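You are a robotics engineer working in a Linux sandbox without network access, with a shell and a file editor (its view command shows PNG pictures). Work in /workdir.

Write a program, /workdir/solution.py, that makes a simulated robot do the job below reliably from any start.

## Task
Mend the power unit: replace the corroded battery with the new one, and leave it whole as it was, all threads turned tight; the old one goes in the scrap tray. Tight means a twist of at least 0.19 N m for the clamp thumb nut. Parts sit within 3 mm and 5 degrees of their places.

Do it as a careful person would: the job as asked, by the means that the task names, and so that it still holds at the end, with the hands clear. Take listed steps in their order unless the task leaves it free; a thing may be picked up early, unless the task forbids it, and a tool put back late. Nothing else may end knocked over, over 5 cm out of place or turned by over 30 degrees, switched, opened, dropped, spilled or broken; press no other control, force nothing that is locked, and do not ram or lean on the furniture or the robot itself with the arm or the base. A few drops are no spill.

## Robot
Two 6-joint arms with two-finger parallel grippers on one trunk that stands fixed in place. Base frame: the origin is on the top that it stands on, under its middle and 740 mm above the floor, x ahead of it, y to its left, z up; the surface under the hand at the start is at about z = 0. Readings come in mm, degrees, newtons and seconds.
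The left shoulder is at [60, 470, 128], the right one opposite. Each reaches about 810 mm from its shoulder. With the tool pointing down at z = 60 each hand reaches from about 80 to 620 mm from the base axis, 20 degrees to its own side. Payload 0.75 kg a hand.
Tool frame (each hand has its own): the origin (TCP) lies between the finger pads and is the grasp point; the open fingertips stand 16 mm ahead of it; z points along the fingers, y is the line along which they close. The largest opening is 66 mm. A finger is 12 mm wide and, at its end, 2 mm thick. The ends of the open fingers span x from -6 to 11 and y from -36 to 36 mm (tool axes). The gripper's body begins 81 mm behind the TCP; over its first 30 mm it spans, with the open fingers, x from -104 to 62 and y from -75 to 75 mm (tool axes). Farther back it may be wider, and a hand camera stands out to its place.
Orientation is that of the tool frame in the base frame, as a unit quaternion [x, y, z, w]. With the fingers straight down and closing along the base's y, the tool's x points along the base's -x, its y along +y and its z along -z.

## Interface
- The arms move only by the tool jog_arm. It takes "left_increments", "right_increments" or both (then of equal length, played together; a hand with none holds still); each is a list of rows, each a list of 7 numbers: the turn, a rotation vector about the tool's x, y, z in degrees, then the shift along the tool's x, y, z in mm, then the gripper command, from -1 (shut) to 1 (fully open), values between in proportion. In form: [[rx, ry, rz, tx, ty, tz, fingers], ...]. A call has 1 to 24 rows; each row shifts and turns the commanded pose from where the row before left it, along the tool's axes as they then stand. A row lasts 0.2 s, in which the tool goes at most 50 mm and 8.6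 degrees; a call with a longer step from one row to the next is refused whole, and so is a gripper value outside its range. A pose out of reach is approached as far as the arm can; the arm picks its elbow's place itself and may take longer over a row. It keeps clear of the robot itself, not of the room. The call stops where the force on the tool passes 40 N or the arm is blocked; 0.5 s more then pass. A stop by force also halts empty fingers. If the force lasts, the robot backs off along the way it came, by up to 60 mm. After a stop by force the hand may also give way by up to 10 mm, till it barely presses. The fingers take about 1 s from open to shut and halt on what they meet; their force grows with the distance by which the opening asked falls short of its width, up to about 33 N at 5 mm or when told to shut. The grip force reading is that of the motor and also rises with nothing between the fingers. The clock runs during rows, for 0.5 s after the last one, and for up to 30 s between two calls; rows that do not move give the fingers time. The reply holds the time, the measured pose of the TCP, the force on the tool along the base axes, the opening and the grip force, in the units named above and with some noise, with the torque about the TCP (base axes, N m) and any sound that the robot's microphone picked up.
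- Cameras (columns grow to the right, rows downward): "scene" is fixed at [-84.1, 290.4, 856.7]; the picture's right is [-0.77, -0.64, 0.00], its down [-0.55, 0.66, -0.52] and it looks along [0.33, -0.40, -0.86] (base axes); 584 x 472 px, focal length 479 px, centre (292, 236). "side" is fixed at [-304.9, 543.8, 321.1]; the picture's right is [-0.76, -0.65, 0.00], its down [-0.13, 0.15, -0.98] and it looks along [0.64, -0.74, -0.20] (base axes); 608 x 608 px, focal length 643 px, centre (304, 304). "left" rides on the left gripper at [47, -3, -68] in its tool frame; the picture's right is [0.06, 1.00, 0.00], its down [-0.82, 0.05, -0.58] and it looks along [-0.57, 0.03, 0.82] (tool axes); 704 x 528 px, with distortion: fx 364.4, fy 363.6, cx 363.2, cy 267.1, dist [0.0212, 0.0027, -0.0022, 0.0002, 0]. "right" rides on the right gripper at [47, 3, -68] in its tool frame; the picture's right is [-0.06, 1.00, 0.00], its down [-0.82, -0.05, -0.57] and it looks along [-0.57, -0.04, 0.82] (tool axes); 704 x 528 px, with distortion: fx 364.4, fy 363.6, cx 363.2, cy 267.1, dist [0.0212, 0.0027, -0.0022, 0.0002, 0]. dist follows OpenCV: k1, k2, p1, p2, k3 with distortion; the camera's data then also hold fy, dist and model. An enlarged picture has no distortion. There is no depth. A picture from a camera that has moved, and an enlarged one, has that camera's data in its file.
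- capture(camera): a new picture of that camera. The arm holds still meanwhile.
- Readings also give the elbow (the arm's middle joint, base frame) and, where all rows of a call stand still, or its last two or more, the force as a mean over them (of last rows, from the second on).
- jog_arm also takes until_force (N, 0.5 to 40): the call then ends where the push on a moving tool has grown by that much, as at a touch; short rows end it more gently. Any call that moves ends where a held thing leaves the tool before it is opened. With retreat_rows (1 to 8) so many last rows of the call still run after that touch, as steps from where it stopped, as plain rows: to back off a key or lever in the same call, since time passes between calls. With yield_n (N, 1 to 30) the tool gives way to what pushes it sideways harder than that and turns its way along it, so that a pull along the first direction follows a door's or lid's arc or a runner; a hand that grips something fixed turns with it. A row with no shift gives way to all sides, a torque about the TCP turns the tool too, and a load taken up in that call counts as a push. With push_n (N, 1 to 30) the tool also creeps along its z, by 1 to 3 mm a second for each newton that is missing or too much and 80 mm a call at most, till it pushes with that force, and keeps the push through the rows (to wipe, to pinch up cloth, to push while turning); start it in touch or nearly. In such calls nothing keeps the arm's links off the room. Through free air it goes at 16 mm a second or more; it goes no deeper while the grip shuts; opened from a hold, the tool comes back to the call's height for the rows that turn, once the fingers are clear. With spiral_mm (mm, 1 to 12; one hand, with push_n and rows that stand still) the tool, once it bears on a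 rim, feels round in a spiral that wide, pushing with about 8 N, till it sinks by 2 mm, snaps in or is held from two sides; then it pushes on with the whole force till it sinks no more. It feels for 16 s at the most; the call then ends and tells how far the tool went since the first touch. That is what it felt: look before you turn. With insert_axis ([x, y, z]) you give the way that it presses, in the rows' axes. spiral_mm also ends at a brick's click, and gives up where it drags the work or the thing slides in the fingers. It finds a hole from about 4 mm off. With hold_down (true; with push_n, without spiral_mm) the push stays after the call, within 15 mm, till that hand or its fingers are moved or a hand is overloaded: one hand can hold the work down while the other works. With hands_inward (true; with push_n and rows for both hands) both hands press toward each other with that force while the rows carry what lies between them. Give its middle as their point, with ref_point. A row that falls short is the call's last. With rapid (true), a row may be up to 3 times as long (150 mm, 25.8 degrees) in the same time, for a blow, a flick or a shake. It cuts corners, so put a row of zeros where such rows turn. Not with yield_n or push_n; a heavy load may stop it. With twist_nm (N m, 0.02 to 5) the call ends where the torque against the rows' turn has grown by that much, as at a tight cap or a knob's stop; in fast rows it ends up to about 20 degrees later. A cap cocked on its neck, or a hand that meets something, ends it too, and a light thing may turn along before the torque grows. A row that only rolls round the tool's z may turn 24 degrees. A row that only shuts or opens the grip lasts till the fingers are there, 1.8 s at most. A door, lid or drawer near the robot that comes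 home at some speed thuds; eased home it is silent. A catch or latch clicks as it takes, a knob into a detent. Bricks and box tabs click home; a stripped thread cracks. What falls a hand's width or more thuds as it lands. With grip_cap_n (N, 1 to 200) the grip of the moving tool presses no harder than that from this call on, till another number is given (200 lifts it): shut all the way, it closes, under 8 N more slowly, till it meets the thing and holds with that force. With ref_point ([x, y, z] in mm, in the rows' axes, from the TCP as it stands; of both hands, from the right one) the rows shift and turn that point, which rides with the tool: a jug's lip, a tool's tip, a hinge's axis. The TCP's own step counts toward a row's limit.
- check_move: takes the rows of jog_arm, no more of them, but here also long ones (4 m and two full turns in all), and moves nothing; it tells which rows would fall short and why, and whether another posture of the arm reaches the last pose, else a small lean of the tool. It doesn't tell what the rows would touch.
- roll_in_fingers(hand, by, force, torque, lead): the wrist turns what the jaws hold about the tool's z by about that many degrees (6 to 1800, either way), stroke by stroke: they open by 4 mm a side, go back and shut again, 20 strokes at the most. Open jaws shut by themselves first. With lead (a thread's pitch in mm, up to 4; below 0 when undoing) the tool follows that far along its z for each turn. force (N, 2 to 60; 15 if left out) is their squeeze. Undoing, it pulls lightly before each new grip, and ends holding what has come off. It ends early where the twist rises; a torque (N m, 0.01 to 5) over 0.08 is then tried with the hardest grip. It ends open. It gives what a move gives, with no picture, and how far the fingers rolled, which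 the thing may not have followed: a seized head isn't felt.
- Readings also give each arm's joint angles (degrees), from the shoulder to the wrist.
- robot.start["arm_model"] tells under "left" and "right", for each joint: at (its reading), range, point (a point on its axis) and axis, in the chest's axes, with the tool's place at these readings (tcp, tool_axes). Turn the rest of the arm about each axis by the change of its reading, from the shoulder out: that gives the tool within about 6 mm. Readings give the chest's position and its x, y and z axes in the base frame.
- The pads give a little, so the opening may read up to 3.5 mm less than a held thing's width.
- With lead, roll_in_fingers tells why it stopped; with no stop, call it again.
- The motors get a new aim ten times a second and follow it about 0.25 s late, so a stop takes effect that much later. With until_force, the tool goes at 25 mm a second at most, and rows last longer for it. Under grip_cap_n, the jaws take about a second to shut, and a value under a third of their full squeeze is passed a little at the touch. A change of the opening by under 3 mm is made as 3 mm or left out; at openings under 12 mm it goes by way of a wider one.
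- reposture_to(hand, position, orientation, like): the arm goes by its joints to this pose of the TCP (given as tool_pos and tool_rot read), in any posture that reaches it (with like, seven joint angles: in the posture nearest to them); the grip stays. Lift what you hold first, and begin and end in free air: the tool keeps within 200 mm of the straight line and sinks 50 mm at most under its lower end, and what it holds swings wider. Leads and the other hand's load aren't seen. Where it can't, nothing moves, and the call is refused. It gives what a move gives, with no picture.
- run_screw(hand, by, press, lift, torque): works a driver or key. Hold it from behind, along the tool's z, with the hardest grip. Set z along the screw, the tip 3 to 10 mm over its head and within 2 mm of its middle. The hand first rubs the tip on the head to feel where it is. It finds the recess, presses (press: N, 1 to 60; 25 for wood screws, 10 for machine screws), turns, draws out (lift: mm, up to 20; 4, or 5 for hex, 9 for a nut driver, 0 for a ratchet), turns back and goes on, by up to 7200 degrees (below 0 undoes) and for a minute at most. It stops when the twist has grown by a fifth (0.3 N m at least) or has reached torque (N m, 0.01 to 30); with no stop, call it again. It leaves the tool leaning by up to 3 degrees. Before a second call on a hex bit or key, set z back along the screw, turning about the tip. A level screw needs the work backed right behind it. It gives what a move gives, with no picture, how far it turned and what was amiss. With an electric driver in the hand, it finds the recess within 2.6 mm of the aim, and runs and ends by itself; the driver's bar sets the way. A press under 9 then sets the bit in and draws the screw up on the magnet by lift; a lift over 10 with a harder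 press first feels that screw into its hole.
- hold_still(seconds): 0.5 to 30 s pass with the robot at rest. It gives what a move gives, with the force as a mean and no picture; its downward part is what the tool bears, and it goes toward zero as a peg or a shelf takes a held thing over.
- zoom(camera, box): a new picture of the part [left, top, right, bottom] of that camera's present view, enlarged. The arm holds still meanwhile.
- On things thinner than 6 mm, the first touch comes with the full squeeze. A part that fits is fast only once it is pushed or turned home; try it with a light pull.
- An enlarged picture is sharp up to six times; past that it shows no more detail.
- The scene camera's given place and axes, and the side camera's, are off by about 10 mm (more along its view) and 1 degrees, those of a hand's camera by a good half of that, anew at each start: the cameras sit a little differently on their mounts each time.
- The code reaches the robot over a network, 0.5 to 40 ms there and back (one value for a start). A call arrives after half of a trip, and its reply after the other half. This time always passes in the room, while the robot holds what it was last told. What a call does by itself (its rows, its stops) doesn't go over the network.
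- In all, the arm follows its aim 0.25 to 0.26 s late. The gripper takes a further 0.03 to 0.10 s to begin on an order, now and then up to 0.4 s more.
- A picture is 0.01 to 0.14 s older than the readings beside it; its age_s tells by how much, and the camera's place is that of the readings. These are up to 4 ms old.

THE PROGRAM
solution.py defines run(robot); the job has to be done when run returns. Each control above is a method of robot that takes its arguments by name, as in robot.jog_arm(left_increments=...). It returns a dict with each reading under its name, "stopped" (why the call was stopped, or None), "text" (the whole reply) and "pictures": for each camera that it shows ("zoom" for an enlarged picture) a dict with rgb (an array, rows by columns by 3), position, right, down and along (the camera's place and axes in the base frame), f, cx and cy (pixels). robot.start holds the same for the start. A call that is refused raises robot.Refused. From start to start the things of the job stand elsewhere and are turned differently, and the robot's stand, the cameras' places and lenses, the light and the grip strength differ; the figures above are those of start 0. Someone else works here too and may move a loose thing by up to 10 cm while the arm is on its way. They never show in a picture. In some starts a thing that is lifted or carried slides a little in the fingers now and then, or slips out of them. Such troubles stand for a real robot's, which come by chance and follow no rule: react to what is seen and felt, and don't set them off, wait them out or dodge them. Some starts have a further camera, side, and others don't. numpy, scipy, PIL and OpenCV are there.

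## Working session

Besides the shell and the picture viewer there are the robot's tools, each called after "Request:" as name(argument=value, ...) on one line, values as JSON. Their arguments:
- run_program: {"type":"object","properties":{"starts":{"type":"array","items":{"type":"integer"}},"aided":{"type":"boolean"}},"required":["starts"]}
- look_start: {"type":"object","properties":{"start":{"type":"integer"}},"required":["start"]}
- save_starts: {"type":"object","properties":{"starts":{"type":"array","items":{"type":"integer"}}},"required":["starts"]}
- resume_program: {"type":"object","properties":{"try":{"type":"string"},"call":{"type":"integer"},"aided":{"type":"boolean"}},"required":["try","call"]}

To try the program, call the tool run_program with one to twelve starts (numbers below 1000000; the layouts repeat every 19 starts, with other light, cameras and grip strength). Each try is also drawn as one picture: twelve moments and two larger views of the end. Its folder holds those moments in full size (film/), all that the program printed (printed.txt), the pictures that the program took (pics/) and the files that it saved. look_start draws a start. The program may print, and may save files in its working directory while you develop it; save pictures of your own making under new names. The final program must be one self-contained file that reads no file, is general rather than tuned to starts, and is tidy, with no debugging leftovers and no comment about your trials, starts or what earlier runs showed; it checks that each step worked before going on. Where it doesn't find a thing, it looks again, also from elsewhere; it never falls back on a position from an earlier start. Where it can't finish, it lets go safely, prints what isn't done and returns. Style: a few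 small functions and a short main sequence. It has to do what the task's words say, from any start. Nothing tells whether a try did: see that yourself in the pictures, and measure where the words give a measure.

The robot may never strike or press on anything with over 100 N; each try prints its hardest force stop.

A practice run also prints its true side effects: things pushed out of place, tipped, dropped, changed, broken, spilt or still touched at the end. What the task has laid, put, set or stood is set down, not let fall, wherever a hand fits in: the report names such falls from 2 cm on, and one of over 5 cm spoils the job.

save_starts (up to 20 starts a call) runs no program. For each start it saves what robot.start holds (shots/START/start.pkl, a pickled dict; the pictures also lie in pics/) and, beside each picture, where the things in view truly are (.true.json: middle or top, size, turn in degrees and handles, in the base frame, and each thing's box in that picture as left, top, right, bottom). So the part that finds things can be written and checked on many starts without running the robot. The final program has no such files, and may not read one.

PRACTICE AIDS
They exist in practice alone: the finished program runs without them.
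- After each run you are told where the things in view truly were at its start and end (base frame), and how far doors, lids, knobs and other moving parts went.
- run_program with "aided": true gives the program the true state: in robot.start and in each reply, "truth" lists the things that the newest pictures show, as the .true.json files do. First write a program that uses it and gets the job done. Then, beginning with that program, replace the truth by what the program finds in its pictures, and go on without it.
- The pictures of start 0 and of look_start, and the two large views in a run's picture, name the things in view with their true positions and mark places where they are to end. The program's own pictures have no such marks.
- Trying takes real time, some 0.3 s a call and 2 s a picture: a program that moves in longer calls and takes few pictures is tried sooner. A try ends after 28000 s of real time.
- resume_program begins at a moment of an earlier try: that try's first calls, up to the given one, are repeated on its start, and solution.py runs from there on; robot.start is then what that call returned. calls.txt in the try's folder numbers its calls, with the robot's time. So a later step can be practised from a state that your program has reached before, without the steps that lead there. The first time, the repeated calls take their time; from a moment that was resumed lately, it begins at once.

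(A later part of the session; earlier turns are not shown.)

```bash
cd /workdir; ls -R runs/002_start0; cat runs/002_start0/calls.txt; cd runs/002_start0/pics; python3 -c "
import cv2,glob,numpy as np
fs=sorted(glob.glob('*zoom*.png'))
for f in fs: print(f,cv2.imread(f).shape)
"
```

```text
runs/002_start0:
calls.txt
film
film.png
pics
printed.txt
solution.py

runs/002_start0/film:
00_0s.png
01_0s.png
02_0s.png
03_0s.png
04_0s.png
05_0s.png
06_0s.png
07_0s.png
08_0s.png
09_0s.png
10_0s.png
11_0s.png

runs/002_start0/pics:
000_left.json
000_left.png
000_right.json
000_right.png
000_scene.json
000_scene.png
000_side.json
000_side.png
001_zoom.json
001_zoom.png
002_zoom.json
002_zoom.png
003_zoom.json
003_zoom.png
004_zoom.json
004_zoom.png
005_zoom.json
005_zoom.png
006_zoom.json
006_zoom.png
007_zoom.json
007_zoom.png
008_zoom.json
008_zoom.png
1 0.1 s zoom
2 0.1 s zoom
3 0.1 s zoom
4 0.1 s zoom
5 0.2 s zoom
6 0.2 s zoom
7 0.2 s zoom
8 0.2 s zoom
001_zoom.png (608, 608, 3)
002_zoom.png (608, 608, 3)
003_zoom.png (608, 608, 3)
004_zoom.png (472, 584, 3)
005_zoom.png (472, 584, 3)
006_zoom.png (525, 704, 3)
007_zoom.png (525, 704, 3)
008_zoom.png (525, 704, 3)
```

```bash
cd /workdir; mkdir -p tools; cat > tools/mont.py <<'E'
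import sys,cv2,numpy as np
out=sys.argv[1]; n=int(sys.argv[2]); fs=sys.argv[3:]
import os
sc=float(os.environ.get('SC','1'))
ims=[]
for f in fs:
    im=cv2.imread(f)
    if sc!=1: im=cv2.resize(im,None,fx=sc,fy=sc,interpolation=cv2.INTER_AREA if sc<1 else cv2.INTER_CUBIC)
    cv2.putText(im,os.path.basename(f)[:-4],(4,14),0,0.5,(0,255,255),1)
    ims.append(im)
H=max(i.shape[0] for i in ims);W=max(i.shape[1] for i in ims)
ims=[cv2.copyMakeBorder(i,0,H-i.shape[0],0,W-i.shape[1],0) for i in ims]
while len(ims)%n: ims.append(ims[0]*0)
cv2.imwrite(out,np.vstack([np.hstack(ims[k:k+n]) for k in range(0,len(ims),n)]))
E
P=runs/002_start0/pics; python3 tools/mont.py /tmp/a.png 3 $P/001_zoom.png $P/002_zoom.png $P/003_zoom.png $P/004_zoom.png $P/005_zoom.png;  python3 tools/mont.py /tmp/b.png 2 $P/006_zoom.png $P/007_zoom.png $P/008_zoom.png
```

```text
(no output)
```

View /tmp/a.png

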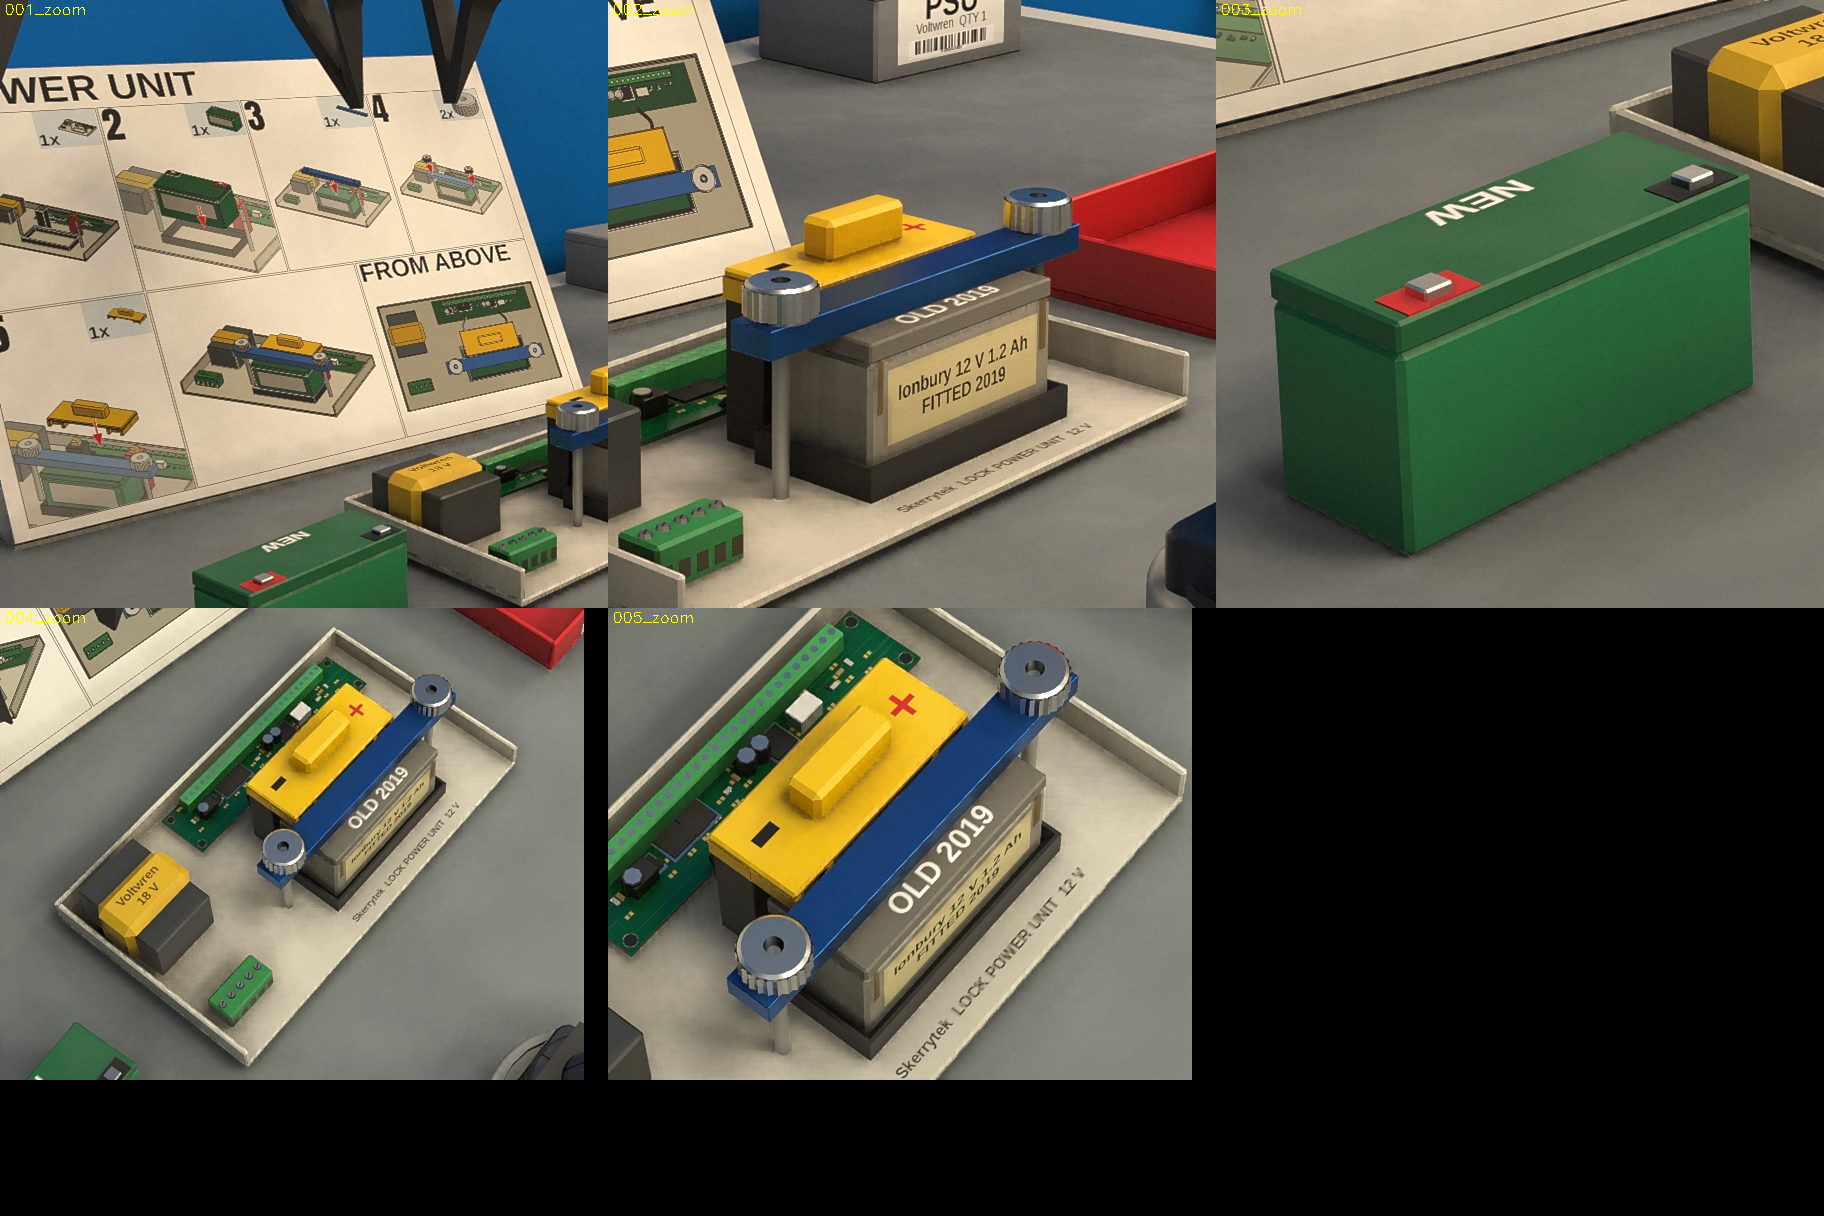

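View /tmp/b.png

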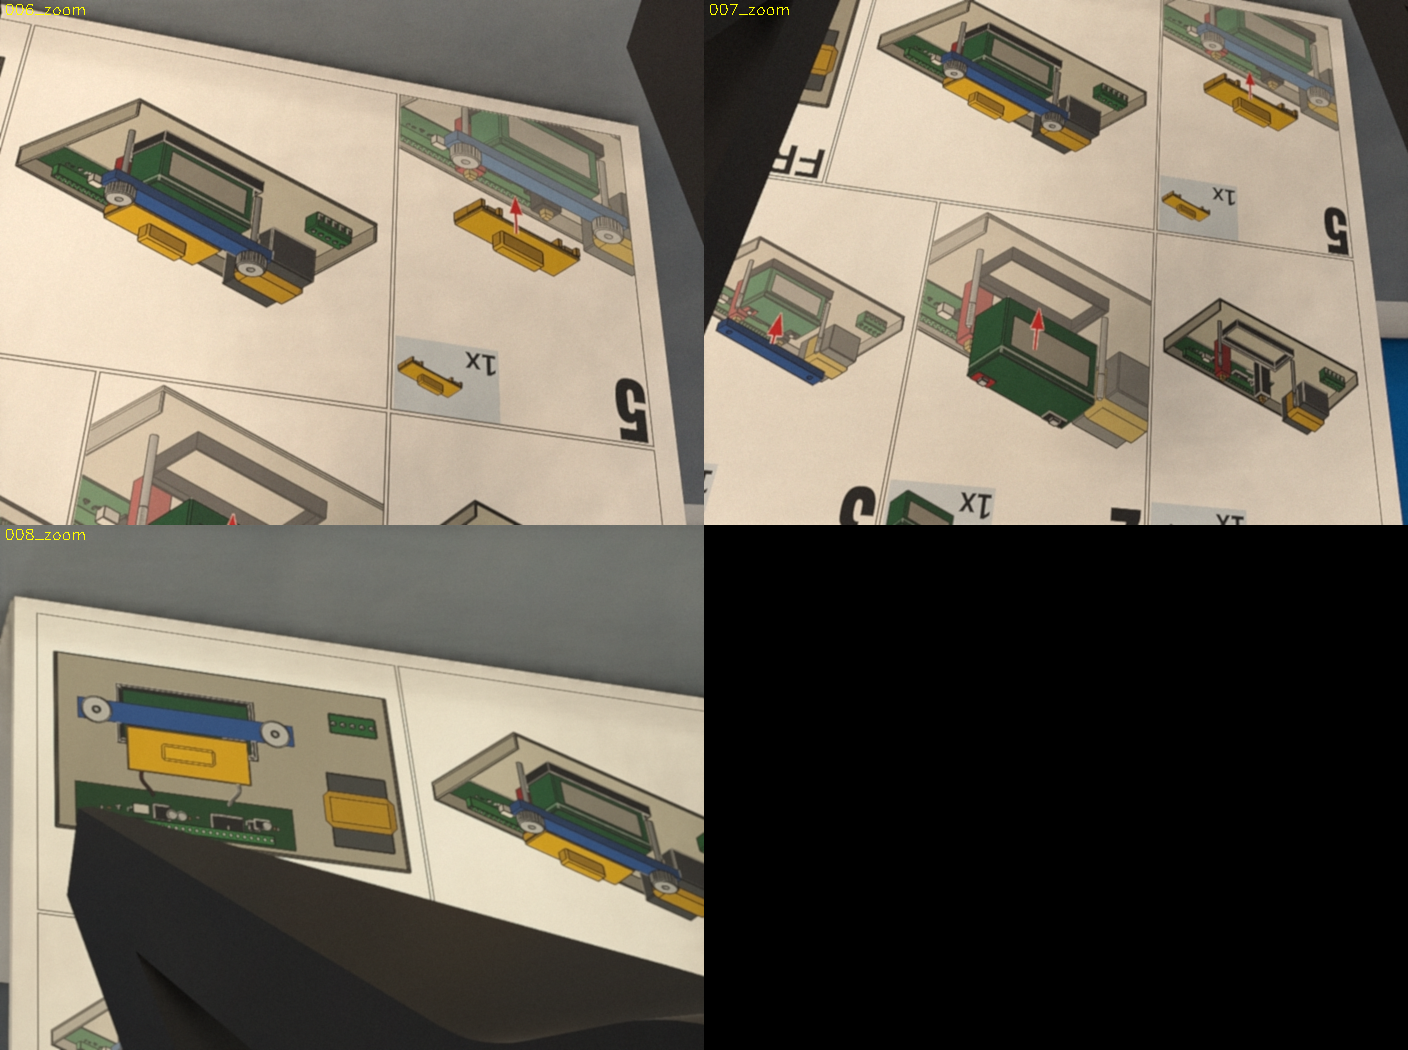

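```bash
cd /workdir; cat > solution.py <<'E'
import numpy as np, cv2, os, sys, time
from scipy.spatial.transform import Rotation as Rot
np.set_printoptions(precision=2,suppress=True,linewidth=150)
DOWN=np.array([[-1.,0,0],[0,1,0],[0,0,-1]])
def Rz(a): return Rot.from_euler('z',a,degrees=True).as_matrix()
class Arm:
    def __init__(s,robot,name):
        s.robot=robot;s.name=name;s.take(robot.start);s.cp,s.cR=s.p.copy(),s.R.copy();s.g=1
    def take(s,r):
        s.r=r;s.p=np.array(r[s.name+'_tool_pos']);s.R=Rot.from_quat(r[s.name+'_tool_rot']).as_matrix()
    def cmd(s,p,R,step=25,turn=7,wait=1,**kw):
        rv=Rot.from_matrix(s.cR.T@R).as_rotvec(degrees=True)
        n=max(1,int(np.ceil(max(np.linalg.norm(p-s.cp)/step,np.linalg.norm(rv)/turn))))
        rows=[];Rk=s.cR
        for k in range(n):
            rows.append([*(rv/n),*(Rk.T@(p-s.cp)/n),s.g]);Rk=Rk@Rot.from_rotvec(rv/n,degrees=True).as_matrix()
        rows+=[[0]*6+[s.g]]*wait
        for k in range(0,len(rows),24):
            r=s.robot.jog_arm(**{s.name+'_increments':[[float(v) for v in row] for row in rows[k:k+24]]},**kw)
        s.cp,s.cR=np.array(p,float),R;s.take(r)
        print('t',r['time'],'cmd',s.cp,'err',s.p-s.cp,'rot',Rot.from_matrix(s.R@s.cR.T).as_rotvec(degrees=True),'F',r[s.name+'_ft_force'],r[s.name+'_joint angles'],r['stopped'],list(r['pictures']))
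        return r
def run(robot):
    print(os.getcwd(),os.listdir('.'),os.path.exists('/workdir/tools/mont.py'))
    a=Arm(robot,'right');l=Arm(robot,'left')
    print(l.cmd(np.array([280,300,280.]),DOWN)['text'])
    for i in range(3): a.cmd(a.cp,a.cR)
    a.cmd(np.array([230,-80,250.]),DOWN)
    for i in range(2): a.cmd(a.cp,a.cR)
    a.cmd(np.array([213,-80,150.]),DOWN)
    for ax in range(3):
        for sg in (1,-1):
            for i in range(8):
                a.cmd(a.cp+sg*np.eye(3)[ax],a.cR,wait=0)
    robot.capture(camera='right')
    for yaw in (45,90,135,180,90,0,-45,-90):
        a.cmd(np.array([225,-80,170.]),Rz(yaw)@DOWN)
        r=robot.capture(camera='right')
    print(r['text'])
E
```

```text
(no output)
```

Request:
run_program(starts=[0], aided=true)

```text
start 0: the program ran to its end; ended at 66 s after 73 calls; force stops 0; side effects: none; picture: runs/003_start0/film.png
truly, at the start (base frame, mm): new battery middle [218.0, 176.0, 28.0], turned 94.0 degrees; battery clamp bar middle [213.0, -80.0, 64.0], turned -90.0 degrees; clamp thumb nut middle [213.0, -12.0, 75.0], turned -90.0 degrees; clamp thumb nut middle [213.0, -148.0, 75.0], turned -90.0 degrees; battery connector middle [242.0, -80.0, 72.0], turned -90.0 degrees; corroded battery middle [213.0, -80.0, 35.0], turned -90.0 degrees; scrap tray top [251.0, -340.0, 4.0], turned -90.0 degrees; lock power unit middle [241.0, -50.0, 39.0], turned -90.0 degrees; leaflet middle [501.0, -3.0, 133.0], turned -98.0 degrees; scrap tray middle [251.0, -340.0, 15.0], turned -90.0 degrees
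truly, at the end (base frame, mm): new battery middle [218.0, 176.0, 28.0], turned 94.0 degrees; battery clamp bar middle [213.0, -80.0, 64.0], turned -90.0 degrees; clamp thumb nut middle [213.0, -12.0, 75.0], turned -90.0 degrees; clamp thumb nut middle [213.0, -148.0, 75.0], turned -90.0 degrees; battery connector middle [242.0, -80.0, 72.0], turned -90.0 degrees; corroded battery middle [213.0, -80.0, 35.0], turned -90.0 degrees; scrap tray top [251.0, -340.0, 4.0], turned -90.0 degrees; lock power unit middle [241.0, -50.0, 39.0], turned -90.0 degrees; leaflet middle [501.0, -3.0, 133.0], turned -98.0 degrees; scrap tray middle [251.0, -340.0, 15.0], turned -90.0 degrees
 [0.8, -0.7, -2.6] [68.7, 13.8, 0.0, 87.7, -0.4, 80.0, 68.7] None []
t 40.8 cmd [213. -80. 158.] err [ -0.4  -1.3 -12.1] rot [-1.72  0.23  0.  ] F [-0.4, -0.6, -2.6] [68.7, 13.8, 0.0, 87.6, -0.4, 80.3, 68.7] None []
t 41.5 cmd [213. -80. 157.] err [ -0.1  -0.8 -10.4] rot [-1.6   0.23  0.  ] F [-0.9, -0.5, -2.3] [68.7, 13.8, 0.0, 87.5, -0.4, 80.3, 68.7] None []
t 42.3 cmd [213. -80. 156.] err [-0.1 -0.7 -9.2] rot [-1.6   0.23  0.  ] F [-0.1, 0.3, -1.3] [68.7, 13.8, 0.0, 87.5, -0.4, 80.3, 68.7] None []
t 43.0 cmd [213. -80. 155.] err [ 0.  -0.5 -8.1] rot [-1.49  0.23  0.  ] F [1.4, 3.1, 0.3] [68.7, 13.8, 0.0, 87.5, -0.4, 80.3, 68.7] None []
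t 43.7 cmd [213. -80. 154.] err [ 0.  -0.5 -7. ] rot [-1.49  0.23  0.  ] F [1.3, 2.1, 0.1] [68.7, 13.8, 0.0, 87.5, -0.4, 80.2, 68.7] None []
t 44.4 cmd [213. -80. 153.] err [ 0.4  0.3 -6. ] rot [-1.26  0.    0.  ] F [0.6, 3.3, 0.2] [68.7, 13.8, 0.0, 87.5, -0.4, 80.0, 68.7] None []
t 45.1 cmd [213. -80. 152.] err [ 0.4  0.2 -5.6] rot [-1.26  0.    0.  ] F [2.0, 3.2, 1.5] [68.7, 13.8, 0.0, 87.6, -0.4, 79.8, 68.7] None []
t 45.9 cmd [213. -80. 151.] err [ 0.5  0.4 -5.1] rot [-1.15  0.    0.  ] F [1.8, 3.8, 1.9] [68.7, 13.7, 0.0, 87.7, -0.4, 79.6, 68.7] None []
t 46.6 cmd [213. -80. 150.] err [ 0.5  0.6 -5. ] rot [-1.03 -0.11  0.  ] F [1.7, 3.6, 1.3] [68.7, 13.7, 0.0, 87.9, -0.4, 79.3, 68.7] None []
t 48.8 cmd [225. -80. 170.] err [-0.8 -0.1 -5.8] rot [-1.08 -0.08 -0.33] F [-0.9, -2.6, -1.9] [67.4, 13.8, 0.0, 84.1, -0.5, 83.0, 22.7] None []
t 50.9 cmd [225. -80. 170.] err [ 0.5 -0.3 -5.6] rot [-0.97 -0.16 -0.32] F [0.8, 1.3, -0.3] [67.3, 13.8, 0.0, 84.1, -0.6, 83.0, -22.4] None []
t 53.1 cmd [225. -80. 170.] err [ 1.  -0.6 -5.5] rot [-1.07 -0.18 -0.43] F [0.7, 2.0, 1.5] [67.2, 13.8, 0.0, 84.1, -0.6, 83.1, -67.4] None []
t 55.3 cmd [225. -80. 170.] err [ 0.8  0.  -5.3] rot [-0.92 -0.11 -0.34] F [0.5, 2.3, 1.3] [67.2, 13.7, 0.0, 84.1, -0.5, 82.9, -112.5] None []
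t 58.6 cmd [225. -80. 170.] err [ 1.2 -0.5 -4. ] rot [-0.89 -0.24  0.32] F [0.7, 1.1, 0.4] [67.2, 13.7, 0.0, 83.9, -0.6, 83.2, -23.1] None []
t 62.0 cmd [225. -80. 170.] err [ 0.7 -0.9 -4.3] rot [-1.15 -0.11  0.34] F [-1.5, -3.6, -1.7] [67.2, 13.7, 0.0, 84.0, -0.5, 83.2, 66.9] None []
t 64.1 cmd [225. -80. 170.] err [ 0.5  0.1 -5. ] rot [-0.81 -0.16  0.44] F [1.3, 2.4, 1.1] [67.2, 13.7, 0.0, 84.1, -0.4, 82.9, 111.7] None []
t 66.3 cmd [225. -80. 170.] err [ 0.5  0.2 -5. ] rot [-0.73 -0.08  0.4 ] F [0.0, 3.5, 2.2] [67.2, 13.7, 0.0, 84.1, -0.4, 82.8, 156.8] None []
taken
```

```bash
cd /workdir; head -c 11000 runs/003_start0/printed.txt | cut -c1-170; ls runs/003_start0/pics; P=runs/003_start0/pics; SC=0.8 python3 tools/mont.py /tmp/a.png 3 $(ls $P/*_right.png | tail -9)
```

```text
/workdir/runs/003_start0 ['.link', 'solution.py', 'printed.txt', 'pics'] True
t 3.0 cmd [280. 300. 280.] err [ 3.1 -0.2 -2.5] rot [0.   0.34 0.23] F [2.4, -2.1, 1.7] [37.1, -14.0, 0.0, 95.6, 0.3, 98.8, 37.3] None []
time: 3.0
left_tool_pos: [283.1, 299.8, 277.5]
left_tool_rot: [-0.002, 1.0, 0.0, -0.003]
left_ft_force: [2.4, -2.1, 1.7]
left_torque: [-0.02, -0.12, 0.02]
left_gripper_width: 65.9
left_grasp_force: 0.1
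left_joint angles: [37.1, -14.0, 0.0, 95.6, 0.3, 98.8, 37.3]
left_elbow: [47.9, 479.0, 434.2]
right_tool_pos: [302.0, -289.0, 343.8]
right_tool_rot: [-0.001, 1.0, -0.001, -0.003]
right_ft_force: [0.6, 0.7, 1.2]
right_torque: [-0.07, 0.07, 0.0]
right_gripper_width: 65.9
right_grasp_force: 0.1
right_joint angles: [36.7, -6.6, 0.0, 75.0, 0.1, 112.0, 36.6]
right_elbow: [80.1, -455.1, 433.2]
left joints allow a turn about the tool's z of: [210.0, -130.0]
chest position: [-0.0, 0.1, 128.1]
chest axes: [[1.0, 0.0, 0.0], [0.0, 1.0, 0.0], [0.0, 0.0, 1.0]]
t 3.9 cmd [ 301.9 -289.1  344. ] err [ 0.1  0.1 -0.3] rot [0. 0. 0.] F [0.5, 0.1, 0.8] [36.7, -6.6, 0.0, 75.0, 0.1, 112.0, 36.6] None []
t 4.8 cmd [ 301.9 -289.1  344. ] err [ 0.1  0.1 -0.3] rot [0. 0. 0.] F [1.1, 0.7, 0.6] [36.7, -6.6, 0.0, 75.0, 0.1, 112.0, 36.6] None []
t 5.7 cmd [ 301.9 -289.1  344. ] err [ 0.2  0.1 -0.4] rot [0. 0. 0.] F [0.8, 0.1, 0.9] [36.7, -6.6, 0.0, 75.0, 0.1, 112.0, 36.6] None []
t 8.5 cmd [230. -80. 250.] err [-0.1 -3.1 -0.6] rot [-0.57  0.23  0.11] F [-1.9, -4.6, -2.2] [66.3, 13.4, 0.0, 68.4, 0.0, 98.8, 66.2] None []
t 9.4 cmd [230. -80. 250.] err [-0.1 -2.9 -0.4] rot [-0.46  0.23  0.11] F [-2.1, -5.8, -1.7] [66.3, 13.4, 0.0, 68.3, 0.0, 98.7, 66.2] None []
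t 10.3 cmd [230. -80. 250.] err [ 0.  -2.7 -0.4] rot [-0.46  0.11  0.11] F [-1.2, -4.2, -1.2] [66.3, 13.4, 0.0, 68.3, 0.0, 98.7, 66.2] None []
t 12.0 cmd [213. -80. 150.] err [ 1.3  0.5 -0.8] rot [-0.46 -0.11  0.11] F [1.7, 2.0, 1.3] [68.6, 13.3, 0.0, 87.7, -0.3, 79.4, 68.5] None []
t 12.7 cmd [214. -80. 150.] err [ 0.3  0.5 -1. ] rot [-0.46 -0.11  0.11] F [0.2, 2.0, 1.5] [68.6, 13.3, 0.0, 87.8, -0.3, 79.4, 68.5] None []
t 13.5 cmd [215. -80. 150.] err [-0.6  0.5 -1.1] rot [-0.46 -0.11  0.  ] F [-0.6, 0.4, -0.1] [68.6, 13.3, 0.0, 87.8, -0.3, 79.4, 68.5] None []
t 14.2 cmd [216. -80. 150.] err [-0.4 -0.1 -1.2] rot [-0.46 -0.23  0.  ] F [-0.5, 2.6, 1.6] [68.4, 13.3, 0.0, 87.8, -0.3, 79.3, 68.4] None []
t 14.9 cmd [217. -80. 150.] err [ 0.  -0.6 -1.4] rot [-0.46 -0.11  0.  ] F [-0.5, 0.6, 0.9] [68.2, 13.3, 0.0, 87.8, -0.3, 79.3, 68.2] None []
t 15.6 cmd [218. -80. 150.] err [-0.3 -1.  -1.3] rot [-0.46 -0.11  0.  ] F [-0.3, -0.7, 0.2] [68.1, 13.3, 0.0, 87.8, -0.3, 79.3, 68.1] None []
t 16.4 cmd [219. -80. 150.] err [-1.2 -0.9 -1.4] rot [-0.46 -0.23  0.  ] F [-0.3, -0.3, 0.0] [68.1, 13.3, 0.0, 87.8, -0.3, 79.3, 68.1] None []
t 17.1 cmd [220. -80. 150.] err [-1.  -1.2 -1.4] rot [-0.46 -0.23  0.  ] F [-2.0, -3.6, -1.7] [67.9, 13.3, 0.0, 87.8, -0.3, 79.3, 67.9] None []
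t 17.8 cmd [221. -80. 150.] err [-1.5 -0.8 -0.8] rot [-0.34 -0.23  0.  ] F [-1.1, -3.7, -1.5] [67.9, 13.3, 0.0, 87.6, -0.3, 79.3, 67.9] None []
t 18.5 cmd [220. -80. 150.] err [-0.4 -0.7 -0.8] rot [-0.34 -0.23  0.  ] F [-1.9, -2.9, -0.2] [67.9, 13.4, 0.0, 87.6, -0.3, 79.3, 67.9] None []
t 19.2 cmd [219. -80. 150.] err [ 0.7 -0.7 -0.8] rot [-0.34 -0.23  0.  ] F [0.3, -0.4, -0.1] [67.9, 13.4, 0.0, 87.6, -0.3, 79.3, 67.9] None []
t 19.9 cmd [218. -80. 150.] err [ 1.7 -0.7 -0.8] rot [-0.34 -0.23  0.  ] F [-0.3, -0.5, -0.6] [67.9, 13.4, 0.0, 87.6, -0.3, 79.3, 67.9] None []
t 20.7 cmd [217. -80. 150.] err [ 2.2 -0.8 -1.3] rot [-0.34 -0.23  0.11] F [0.9, 2.7, 2.1] [67.9, 13.4, 0.0, 87.7, -0.3, 79.3, 67.9] None []
t 21.4 cmd [216. -80. 150.] err [ 2.5 -0.6 -1.2] rot [-0.34 -0.23  0.11] F [2.3, 1.7, 1.4] [68.0, 13.4, 0.0, 87.7, -0.3, 79.3, 68.0] None []
t 22.1 cmd [215. -80. 150.] err [ 2.3 -0.2 -1.2] rot [-0.46 -0.23  0.11] F [0.6, 1.1, 1.0] [68.2, 13.3, 0.0, 87.8, -0.3, 79.3, 68.1] None []
t 22.8 cmd [214. -80. 150.] err [ 1.5 -0.3 -2. ] rot [-0.57 -0.23  0.11] F [1.1, 1.4, 1.7] [68.4, 13.3, 0.0, 87.9, -0.3, 79.2, 68.3] None []
t 23.6 cmd [213. -80. 150.] err [ 2.2 -0.2 -2.2] rot [-0.57 -0.11  0.11] F [0.6, 2.8, 1.7] [68.5, 13.3, 0.0, 88.0, -0.3, 79.2, 68.4] None []
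t 24.3 cmd [213. -79. 150.] err [ 0.9 -1.  -2.4] rot [-0.57 -0.11  0.11] F [1.2, 1.8, 2.2] [68.6, 13.3, 0.0, 88.0, -0.3, 79.2, 68.6] None []
t 25.0 cmd [213. -78. 150.] err [ 0.8 -1.9 -2.4] rot [-0.57 -0.23  0.11] F [0.3, -0.9, -0.5] [68.6, 13.3, 0.0, 88.0, -0.3, 79.2, 68.6] None []
t 25.7 cmd [213. -77. 150.] err [ 0.6 -2.8 -2.3] rot [-0.57 -0.23  0.11] F [0.2, -2.1, 0.1] [68.7, 13.3, 0.0, 88.0, -0.3, 79.2, 68.6] None []
t 26.4 cmd [213. -76. 150.] err [ 0.9 -3.1 -1.8] rot [-0.46 -0.23  0.11] F [-1.4, -5.0, -2.2] [68.7, 13.3, 0.0, 87.9, -0.3, 79.2, 68.6] None []
t 27.1 cmd [213. -75. 150.] err [ 0.7 -2.7 -0.4] rot [-0.23 -0.34  0.11] F [-1.7, -4.8, -1.6] [68.8, 13.4, 0.0, 87.5, -0.3, 79.2, 68.7] None []
t 27.9 cmd [213. -74. 150.] err [ 1.2 -2.3  0.1] rot [-0.11 -0.46  0.11] F [-1.4, -4.9, -1.6] [68.8, 13.5, 0.0, 87.3, -0.3, 79.2, 68.7] None []
t 28.6 cmd [213. -73. 150.] err [ 1.1 -1.4  0.3] rot [-0.11 -0.46  0.11] F [-0.8, -4.7, -1.2] [68.9, 13.8, 0.0, 86.8, -0.3, 79.4, 68.8] None []
t 29.3 cmd [213. -72. 150.] err [ 0.9 -2.2 -0.2] rot [-0.23 -0.34  0.11] F [-2.4, -3.1, -1.4] [68.9, 13.9, 0.0, 86.7, -0.3, 79.4, 68.9] None []
t 30.0 cmd [213. -73. 150.] err [ 0.9 -1.  -0.2] rot [-0.23 -0.46  0.11] F [-0.5, -3.9, -0.1] [68.9, 13.9, 0.0, 86.7, -0.3, 79.4, 68.9] None []
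t 30.8 cmd [213. -74. 150.] err [ 0.9  0.  -0.2] rot [-0.23 -0.46  0.11] F [-0.7, -2.0, 0.5] [68.9, 13.9, 0.0, 86.7, -0.3, 79.4, 68.9] None []
t 31.5 cmd [213. -75. 150.] err [ 1.1  0.8 -0.5] rot [-0.23 -0.34  0.11] F [0.8, 0.1, 0.9] [68.9, 13.9, 0.0, 86.7, -0.4, 79.4, 68.9] None []
t 32.2 cmd [213. -76. 150.] err [ 1.1  1.7 -0.6] rot [-0.23 -0.34  0.11] F [0.7, 1.2, 1.4] [68.9, 13.9, 0.0, 86.7, -0.4, 79.4, 68.9] None []
t 32.9 cmd [213. -77. 150.] err [ 0.5  1.  -2.5] rot [-0.57 -0.23  0.11] F [0.2, 2.2, 0.4] [68.9, 13.9, 0.0, 87.1, -0.4, 79.4, 68.8] None []
t 33.6 cmd [213. -78. 150.] err [-0.1  1.  -3.8] rot [-0.8  -0.11  0.11] F [1.1, 3.0, 1.2] [68.9, 13.9, 0.0, 87.4, -0.4, 79.4, 68.8] None []
t 34.4 cmd [213. -79. 150.] err [-0.1  1.9 -3.9] rot [-0.8  -0.11  0.11] F [0.9, 3.6, 1.3] [68.9, 13.9, 0.0, 87.4, -0.4, 79.4, 68.8] None []
t 35.1 cmd [213. -80. 150.] err [-0.2  1.3 -5.9] rot [-1.15  0.    0.  ] F [0.5, 3.8, 1.3] [68.8, 13.9, 0.0, 87.8, -0.4, 79.3, 68.8] None []
t 35.8 cmd [213. -80. 151.] err [-0.2  1.1 -7.1] rot [-1.15  0.    0.  ] F [0.9, 3.7, 0.8] [68.8, 13.9, 0.0, 87.9, -0.4, 79.3, 68.8] None []
t 36.5 cmd [213. -80. 152.] err [-0.2  1.  -8. ] rot [-1.15  0.    0.  ] F [1.2, 2.3, -0.9] [68.8, 13.9, 0.0, 87.9, -0.4, 79.3, 68.8] None []
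t 37.2 cmd [213. -80. 153.] err [-0.1  1.  -9. ] rot [-1.15  0.    0.  ] F [0.6, 0.8, -0.9] [68.8, 13.9, 0.0, 87.9, -0.4, 79.3, 68.8] None []
t 38.0 cmd [213. -80. 154.] err [-0.2  0.5 -9.8] rot [-1.26  0.11  0.  ] F [0.5, 1.6, -1.7] [68.8, 13.9, 0.0, 87.9, -0.4, 79.5, 68.8] None []
t 38.7 cmd [213. -80. 155.] err [ -0.2  -0.4 -10.6] rot [-1.49  0.23  0.  ] F [-0.9, 0.2, -2.9] [68.8, 13.9, 0.0, 87.8, -0.4, 79.8, 68.7] None []
t 39.4 cmd [213. -80. 156.] err [ -0.1  -0.5 -11.3] rot [-1.49  0.23  0.  ] F [-1.8, -0.5, -1.5] [68.7, 13.9, 0.0, 87.8, -0.4, 79.8, 68.7] None []
t 40.1 cmd [213. -80. 157.] err [ -0.2  -1.2 -11.7] rot [-1.6   0.23  0.  ] F [0.8, -0.7, -2.6] [68.7, 13.8, 0.0, 87.7, -0.4, 80.0, 68.7] None []
t 40.8 cmd [213. -80. 158.] err [ -0.4  -1.3 -12.1] rot [-1.72  0.23  0.  ] F [-0.4, -0.6, -2.6] [68.7, 13.8, 0.0, 87.6, -0.4, 80.3, 68.7] None []
t 41.5 cmd [213. -80. 157.] err [ -0.1  -0.8 -10.4] rot [-1.6   0.23  0.  ] F [-0.9, -0.5, -2.3] [68.7, 13.8, 0.0, 87.5, -0.4, 80.3, 68.7] None []
t 42.3 cmd [213. -80. 156.] err [-0.1 -0.7 -9.2] rot [-1.6   0.23  0.  ] F [-0.1, 0.3, -1.3] [68.7, 13.8, 0.0, 87.5, -0.4, 80.3, 68.7] None []
t 43.0 cmd [213. -80. 155.] err [ 0.  -0.5 -8.1] rot [-1.49  0.23  0.  ] F [1.4, 3.1, 0.3] [68.7, 13.8, 0.0, 87.5, -0.4, 80.3, 68.7] None []
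t 43.7 cmd [213. -80. 154.] err [ 0.  -0.5 -7. ] rot [-1.49  0.23  0.  ] F [1.3, 2.1, 0.1] [68.7, 13.8, 0.0, 87.5, -0.4, 80.2, 68.7] None []
t 44.4 cmd [213. -80. 153.] err [ 0.4  0.3 -6. ] rot [-1.26  0.    0.  ] F [0.6, 3.3, 0.2] [68.7, 13.8, 0.0, 87.5, -0.4, 80.0, 68.7] None []
t 45.1 cmd [213. -80. 152.] err [ 0.4  0.2 -5.6] rot [-1.26  0.    0.  ] F [2.0, 3.2, 1.5] [68.7, 13.8, 0.0, 87.6, -0.4, 79.8, 68.7] None []
t 45.9 cmd [213. -80. 151.] err [ 0.5  0.4 -5.1] rot [-1.15  0.    0.  ] F [1.8, 3.8, 1.9] [68.7, 13.7, 0.0, 87.7, -0.4, 79.6, 68.7] None []
t 46.6 cmd [213. -80. 150.] err [ 0.5  0.6 -5. ] rot [-1.03 -0.11  0.  ] F [1.7, 3.6, 1.3] [68.7, 13.7, 0.0, 87.9, -0.4, 79.3, 68.7] None []
t 48.8 cmd [225. -80. 170.] err [-0.8 -0.1 -5.8] rot [-1.08 -0.08 -0.33] F [-0.9, -2.6, -1.9] [67.4, 13.8, 0.0, 84.1, -0.5, 83.0, 22.7] None []
t 50.9 cmd [225. -80. 170.] err [ 0.5 -0.3 -5.6] rot [-0.97 -0.16 -0.32] F [0.8, 1.3, -0.3] [67.3, 13.8, 0.0, 84.1, -0.6, 83.0, -22.4] None []
t 53.1 cmd [225. -80. 170.] err [ 1.  -0.6 -5.5] rot [-1.07 -0.18 -0.43] F [0.7, 2.0, 1.5] [67.2, 13.8, 0.0, 84.1, -0.6, 83.1, -67.4] None []
t 55.3 cmd [225. -80. 170.] err [ 0.8  0.  -5.3] rot [-0.92 -0.11 -0.34] F [0.5, 2.3, 1.3] [67.2, 13.7, 0.0, 84.1, -0.5, 82.9, -112.5] None []
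t 58.6 cmd [225. -80. 170.] err [ 1.2 -0.5 -4. ] rot [-0.89 -0.24  0.32] F [0.7, 1.1, 0.4] [67.2, 13.7, 0.0, 83.9, -0.6, 83.2, -23.1] None []
t 62.0 cmd [225. -80. 170.] err [ 0.7 -0.9 -4.3] rot [-1.15 -0.11  0.34] F [-1.5, -3.6, -1.7] [67.2, 13.7, 0.0, 84.0, -0.5, 83.2, 66.9] None []
t 64.1 cmd [225. -80. 170.] err [ 0.5  0.1 -5. ] rot [-0.81 -0.16  0.44] F [1.3, 2.4, 1.1] [67.2, 13.7, 0.0, 84.1, -0.4, 82.9, 111.7] None []
t 66.3 cmd [225. -80. 170.] err [ 0.5  0.2 -5. ] rot [-0.73 -0.08  0.4 ] F [0.0, 3.5, 2.2] [67.2, 13.7, 0.0, 84.1, -0.4, 82.8, 156.8] None []
taken
000_left.json
000_left.png
000_right.json
000_right.png
000_scene.json
000_scene.png
000_side.json
000_side.png
065_right.json
065_right.png
068_right.json
068_right.png
070_right.json
070_right.png
072_right.json
072_right.png
075_right.json
075_right.png
077_right.json
077_right.png
080_right.json
080_right.png
082_right.json
082_right.png
084_right.json
084_right.png
```

View /tmp/a.png

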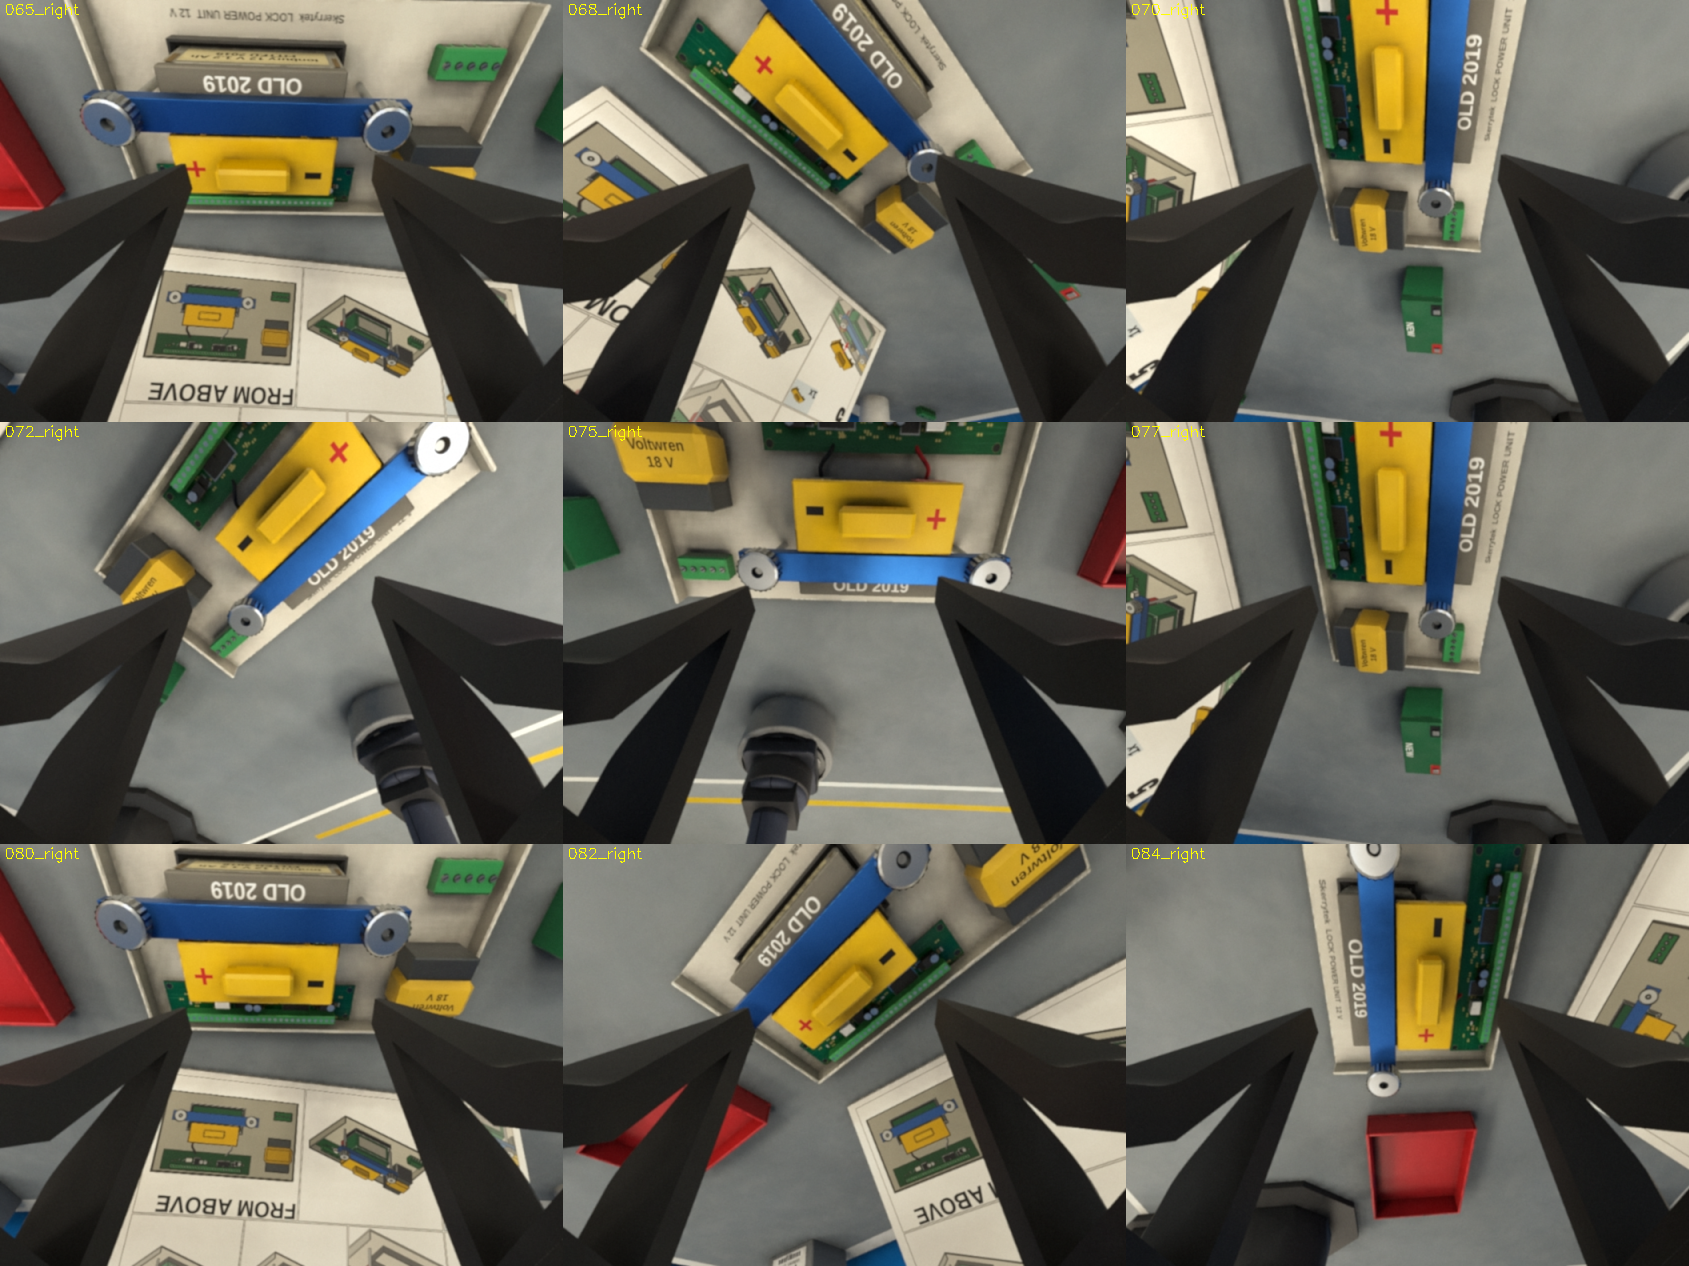

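```bash
cd /workdir; cat > /tmp/k.py <<'E'
import pickle,re,numpy as np
from scipy.spatial.transform import Rotation as Rot
np.set_printoptions(precision=2,suppress=True,linewidth=150)
d=pickle.load(open('shots/0/start.pkl','rb'));m=d['arm_model']['right']
idx=[0,1,3,4,5,6]
P=np.array(m['point'])[idx]+[0,0,128];A=np.array(m['axis'])[idx];A/=np.linalg.norm(A,axis=1)[:,None];at=np.array(m['at'])[idx]
T0=np.eye(4);T0[:3,:3]=np.array(m['tool_axes']).T;T0[:3,3]=np.array(m['tcp'])+[0,0,128]
def fk(q):
    T=np.eye(4)
    for p,a,x in zip(P,A,q-at):
        S=np.eye(4);S[:3,:3]=Rot.from_rotvec(a*x,degrees=True).as_matrix();S[:3,3]=p-S[:3,:3]@p;T=T@S
    return T@T0
for l in open('runs/003_start0/printed.txt').read().split('\n')[22::5]:
    v=re.findall(r'\[([^\]]*)\]',l)
    if len(v)<5: continue
    f=lambda s:np.array([float(x) for x in s.replace(',',' ').split()])
    print(fk(f(v[4])[idx])[:3,3]-f(v[0])-f(v[1]))
print(np.linalg.norm(np.diff(P,axis=0),axis=1),np.linalg.norm(T0[:3,3]-P[4]))
for s in (1,7):
  m=pickle.load(open(f'shots/{s}/start.pkl','rb'))['arm_model']['right'];P=np.array(m['point'])[idx];print(np.linalg.norm(np.diff(P,axis=0),axis=1),np.linalg.norm(m['tcp']-P[4]))
E
python3 /tmp/k.py; sed -n 60,75p runs/003_start0/calls.txt
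```

```text
[ 0.16 -0.13 -0.08]
[ 0.06 -0.02  0.07]
[-0.02  0.18  0.26]
[-0.23  0.32 -0.05]
[-0.32 -0.22  0.06]
[-0.22  0.22  0.14]
[0.04 0.14 0.28]
[0.12 0.15 0.53]
[ 0.32 -0.16 -0.04]
[0.44 0.32 0.45]
[ 0.32 -0.19 -0.22]
[0.14 0.37 0.08]
[-0.09  0.27 -0.15]
[ 48.   305.91 199.9  100.02 104.7 ] 199.70423130219353
[ 48.   305.87 200.   100.03 104.81] 199.8098095689999
[ 48.   305.91 199.98  99.96 104.7 ] 199.70212818094856
60 50.9 s jog_arm
61 50.9 s capture
62 53.1 s jog_arm
63 53.1 s capture
64 55.3 s jog_arm
65 55.3 s capture
66 58.6 s jog_arm
67 58.6 s capture
68 62.0 s jog_arm
69 62.0 s capture
70 64.1 s jog_arm
71 64.1 s capture
72 66.3 s jog_arm
73 66.3 s capture
```

```bash
cd /workdir; mkdir -p dev; cat > dev/arm0.py <<'E'
import numpy as np
from scipy.spatial.transform import Rotation as Rot
np.set_printoptions(precision=2,suppress=True,linewidth=170)
def pose(p=(0,0,0),R=np.eye(3)):
    T=np.eye(4);T[:3,:3]=R;T[:3,3]=p;return T
def rot(v): return Rot.from_rotvec(v,degrees=True).as_matrix()
def rotvec(R): return Rot.from_matrix(R).as_rotvec(degrees=True)
def down(p,yaw): return pose(p,rot([0,0,yaw])@np.diag([-1.,1,-1]))
inv=np.linalg.inv
J6=[0,1,3,4,5,6]
class Arm:
    def __init__(s,robot,name,model=None):
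        s.robot=robot;s.name=name;m=(model or robot.start['arm_model'])[name]
        ch=np.array(robot.start['chest position']);ch=np.array([0,0,128.])
        s.P=np.array(m['point'])[J6]+ch;A=np.array(m['axis'])[J6];s.A=A/np.linalg.norm(A,axis=1)[:,None];s.at=np.array(m['at'])[J6]
        s.T0=pose(np.array(m['tcp'])+ch,Rot.from_matrix(np.array(m['tool_axes']).T).as_matrix())
        s.take(robot.start);s.cmd=s.now.copy();s.g=1
    def fk(s,q):
        T=np.eye(4);ax=[];pt=[]
        for p,a,x in zip(s.P,s.A,q-s.at):
            ax.append(T[:3,:3]@a);pt.append(T[:3,:3]@p+T[:3,3]);R=rot(a*x);T=T@pose(p-R@p,R)
        T=T@s.T0;ax=np.array(ax)
        return T,np.vstack([np.radians(np.cross(ax,T[:3,3]-np.array(pt))).T,ax.T])
    def ik(s,T,q):
        for _ in range(8):
            F,J=s.fk(q);q=q+np.linalg.solve(J,np.r_[T[:3,3]-F[:3,3],rotvec(T[:3,:3]@F[:3,:3].T)])
        return q
    def take(s,r):
        s.r=r;s.now=pose(r[s.name+'_tool_pos'],Rot.from_quat(r[s.name+'_tool_rot']).as_matrix())
        s.q=s.ik(s.now,np.array(r[s.name+'_joint angles'])[J6]);s.F=np.array(r[s.name+'_ft_force']);s.M=np.array(r[s.name+'_torque']);s.w=r[s.name+'_gripper_width']
    def go(s,T,step=25,turn=7,wait=0,say=False,**kw):
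        rv=rotvec(s.cmd[:3,:3].T@T[:3,:3]);d=T[:3,3]-s.cmd[:3,3]
        n=max(1,int(np.ceil(max(np.linalg.norm(d)/step,np.linalg.norm(rv)/turn))))
        rows=[[*(rv/n),*((s.cmd[:3,:3]@rot(rv*k/n)).T@d/n),s.g] for k in range(n)]+[[0]*6+[s.g]]*wait
        for k in range(0,len(rows),24):
            r=s.robot.jog_arm(**{s.name+'_increments':[[float(v) for v in row] for row in rows[k:k+24]]},**kw)
            if r['stopped']: break
        s.cmd=T.copy();s.take(r)
        if say: print('t',r['time'],'now',s.now[:3,3],'err',s.now[:3,3]-T[:3,3],'F',s.F,'M',s.M,'w',s.w,r[s.name+'_grasp_force'],r['stopped'],[l for l in r['text'].split('\n') if not l.startswith(('left','right','chest','time'))])
        return r
E
cat > solution.py <<'E'
import sys,pickle; sys.path.insert(0,'/workdir/dev')
from arm0 import *
def run(robot):
    a=Arm(robot,'right');l=Arm(robot,'left')
    l.go(down([280,330,300],0))
    a.go(down([230,-80,250],90));a.go(down([230,-80,160],90))
    q0=a.ik(a.cmd,a.q);log=[]
    amp=np.array([.5,1.2,1.2,1.5,1.5,1.2])
    for u in np.r_[np.linspace(0,1,9),np.linspace(1,-1,25),np.linspace(-1,1,9),np.linspace(1,-1,5),0]:
        q=q0+amp*u;a.go(a.fk(q)[0]);log.append(np.r_[q,a.q,a.fk(a.q)[1].T@np.r_[a.F,a.M*1000*np.pi/180]*180/np.pi/1000])
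    np.save('log.npy',log)
E
```

```text
(no output)
```

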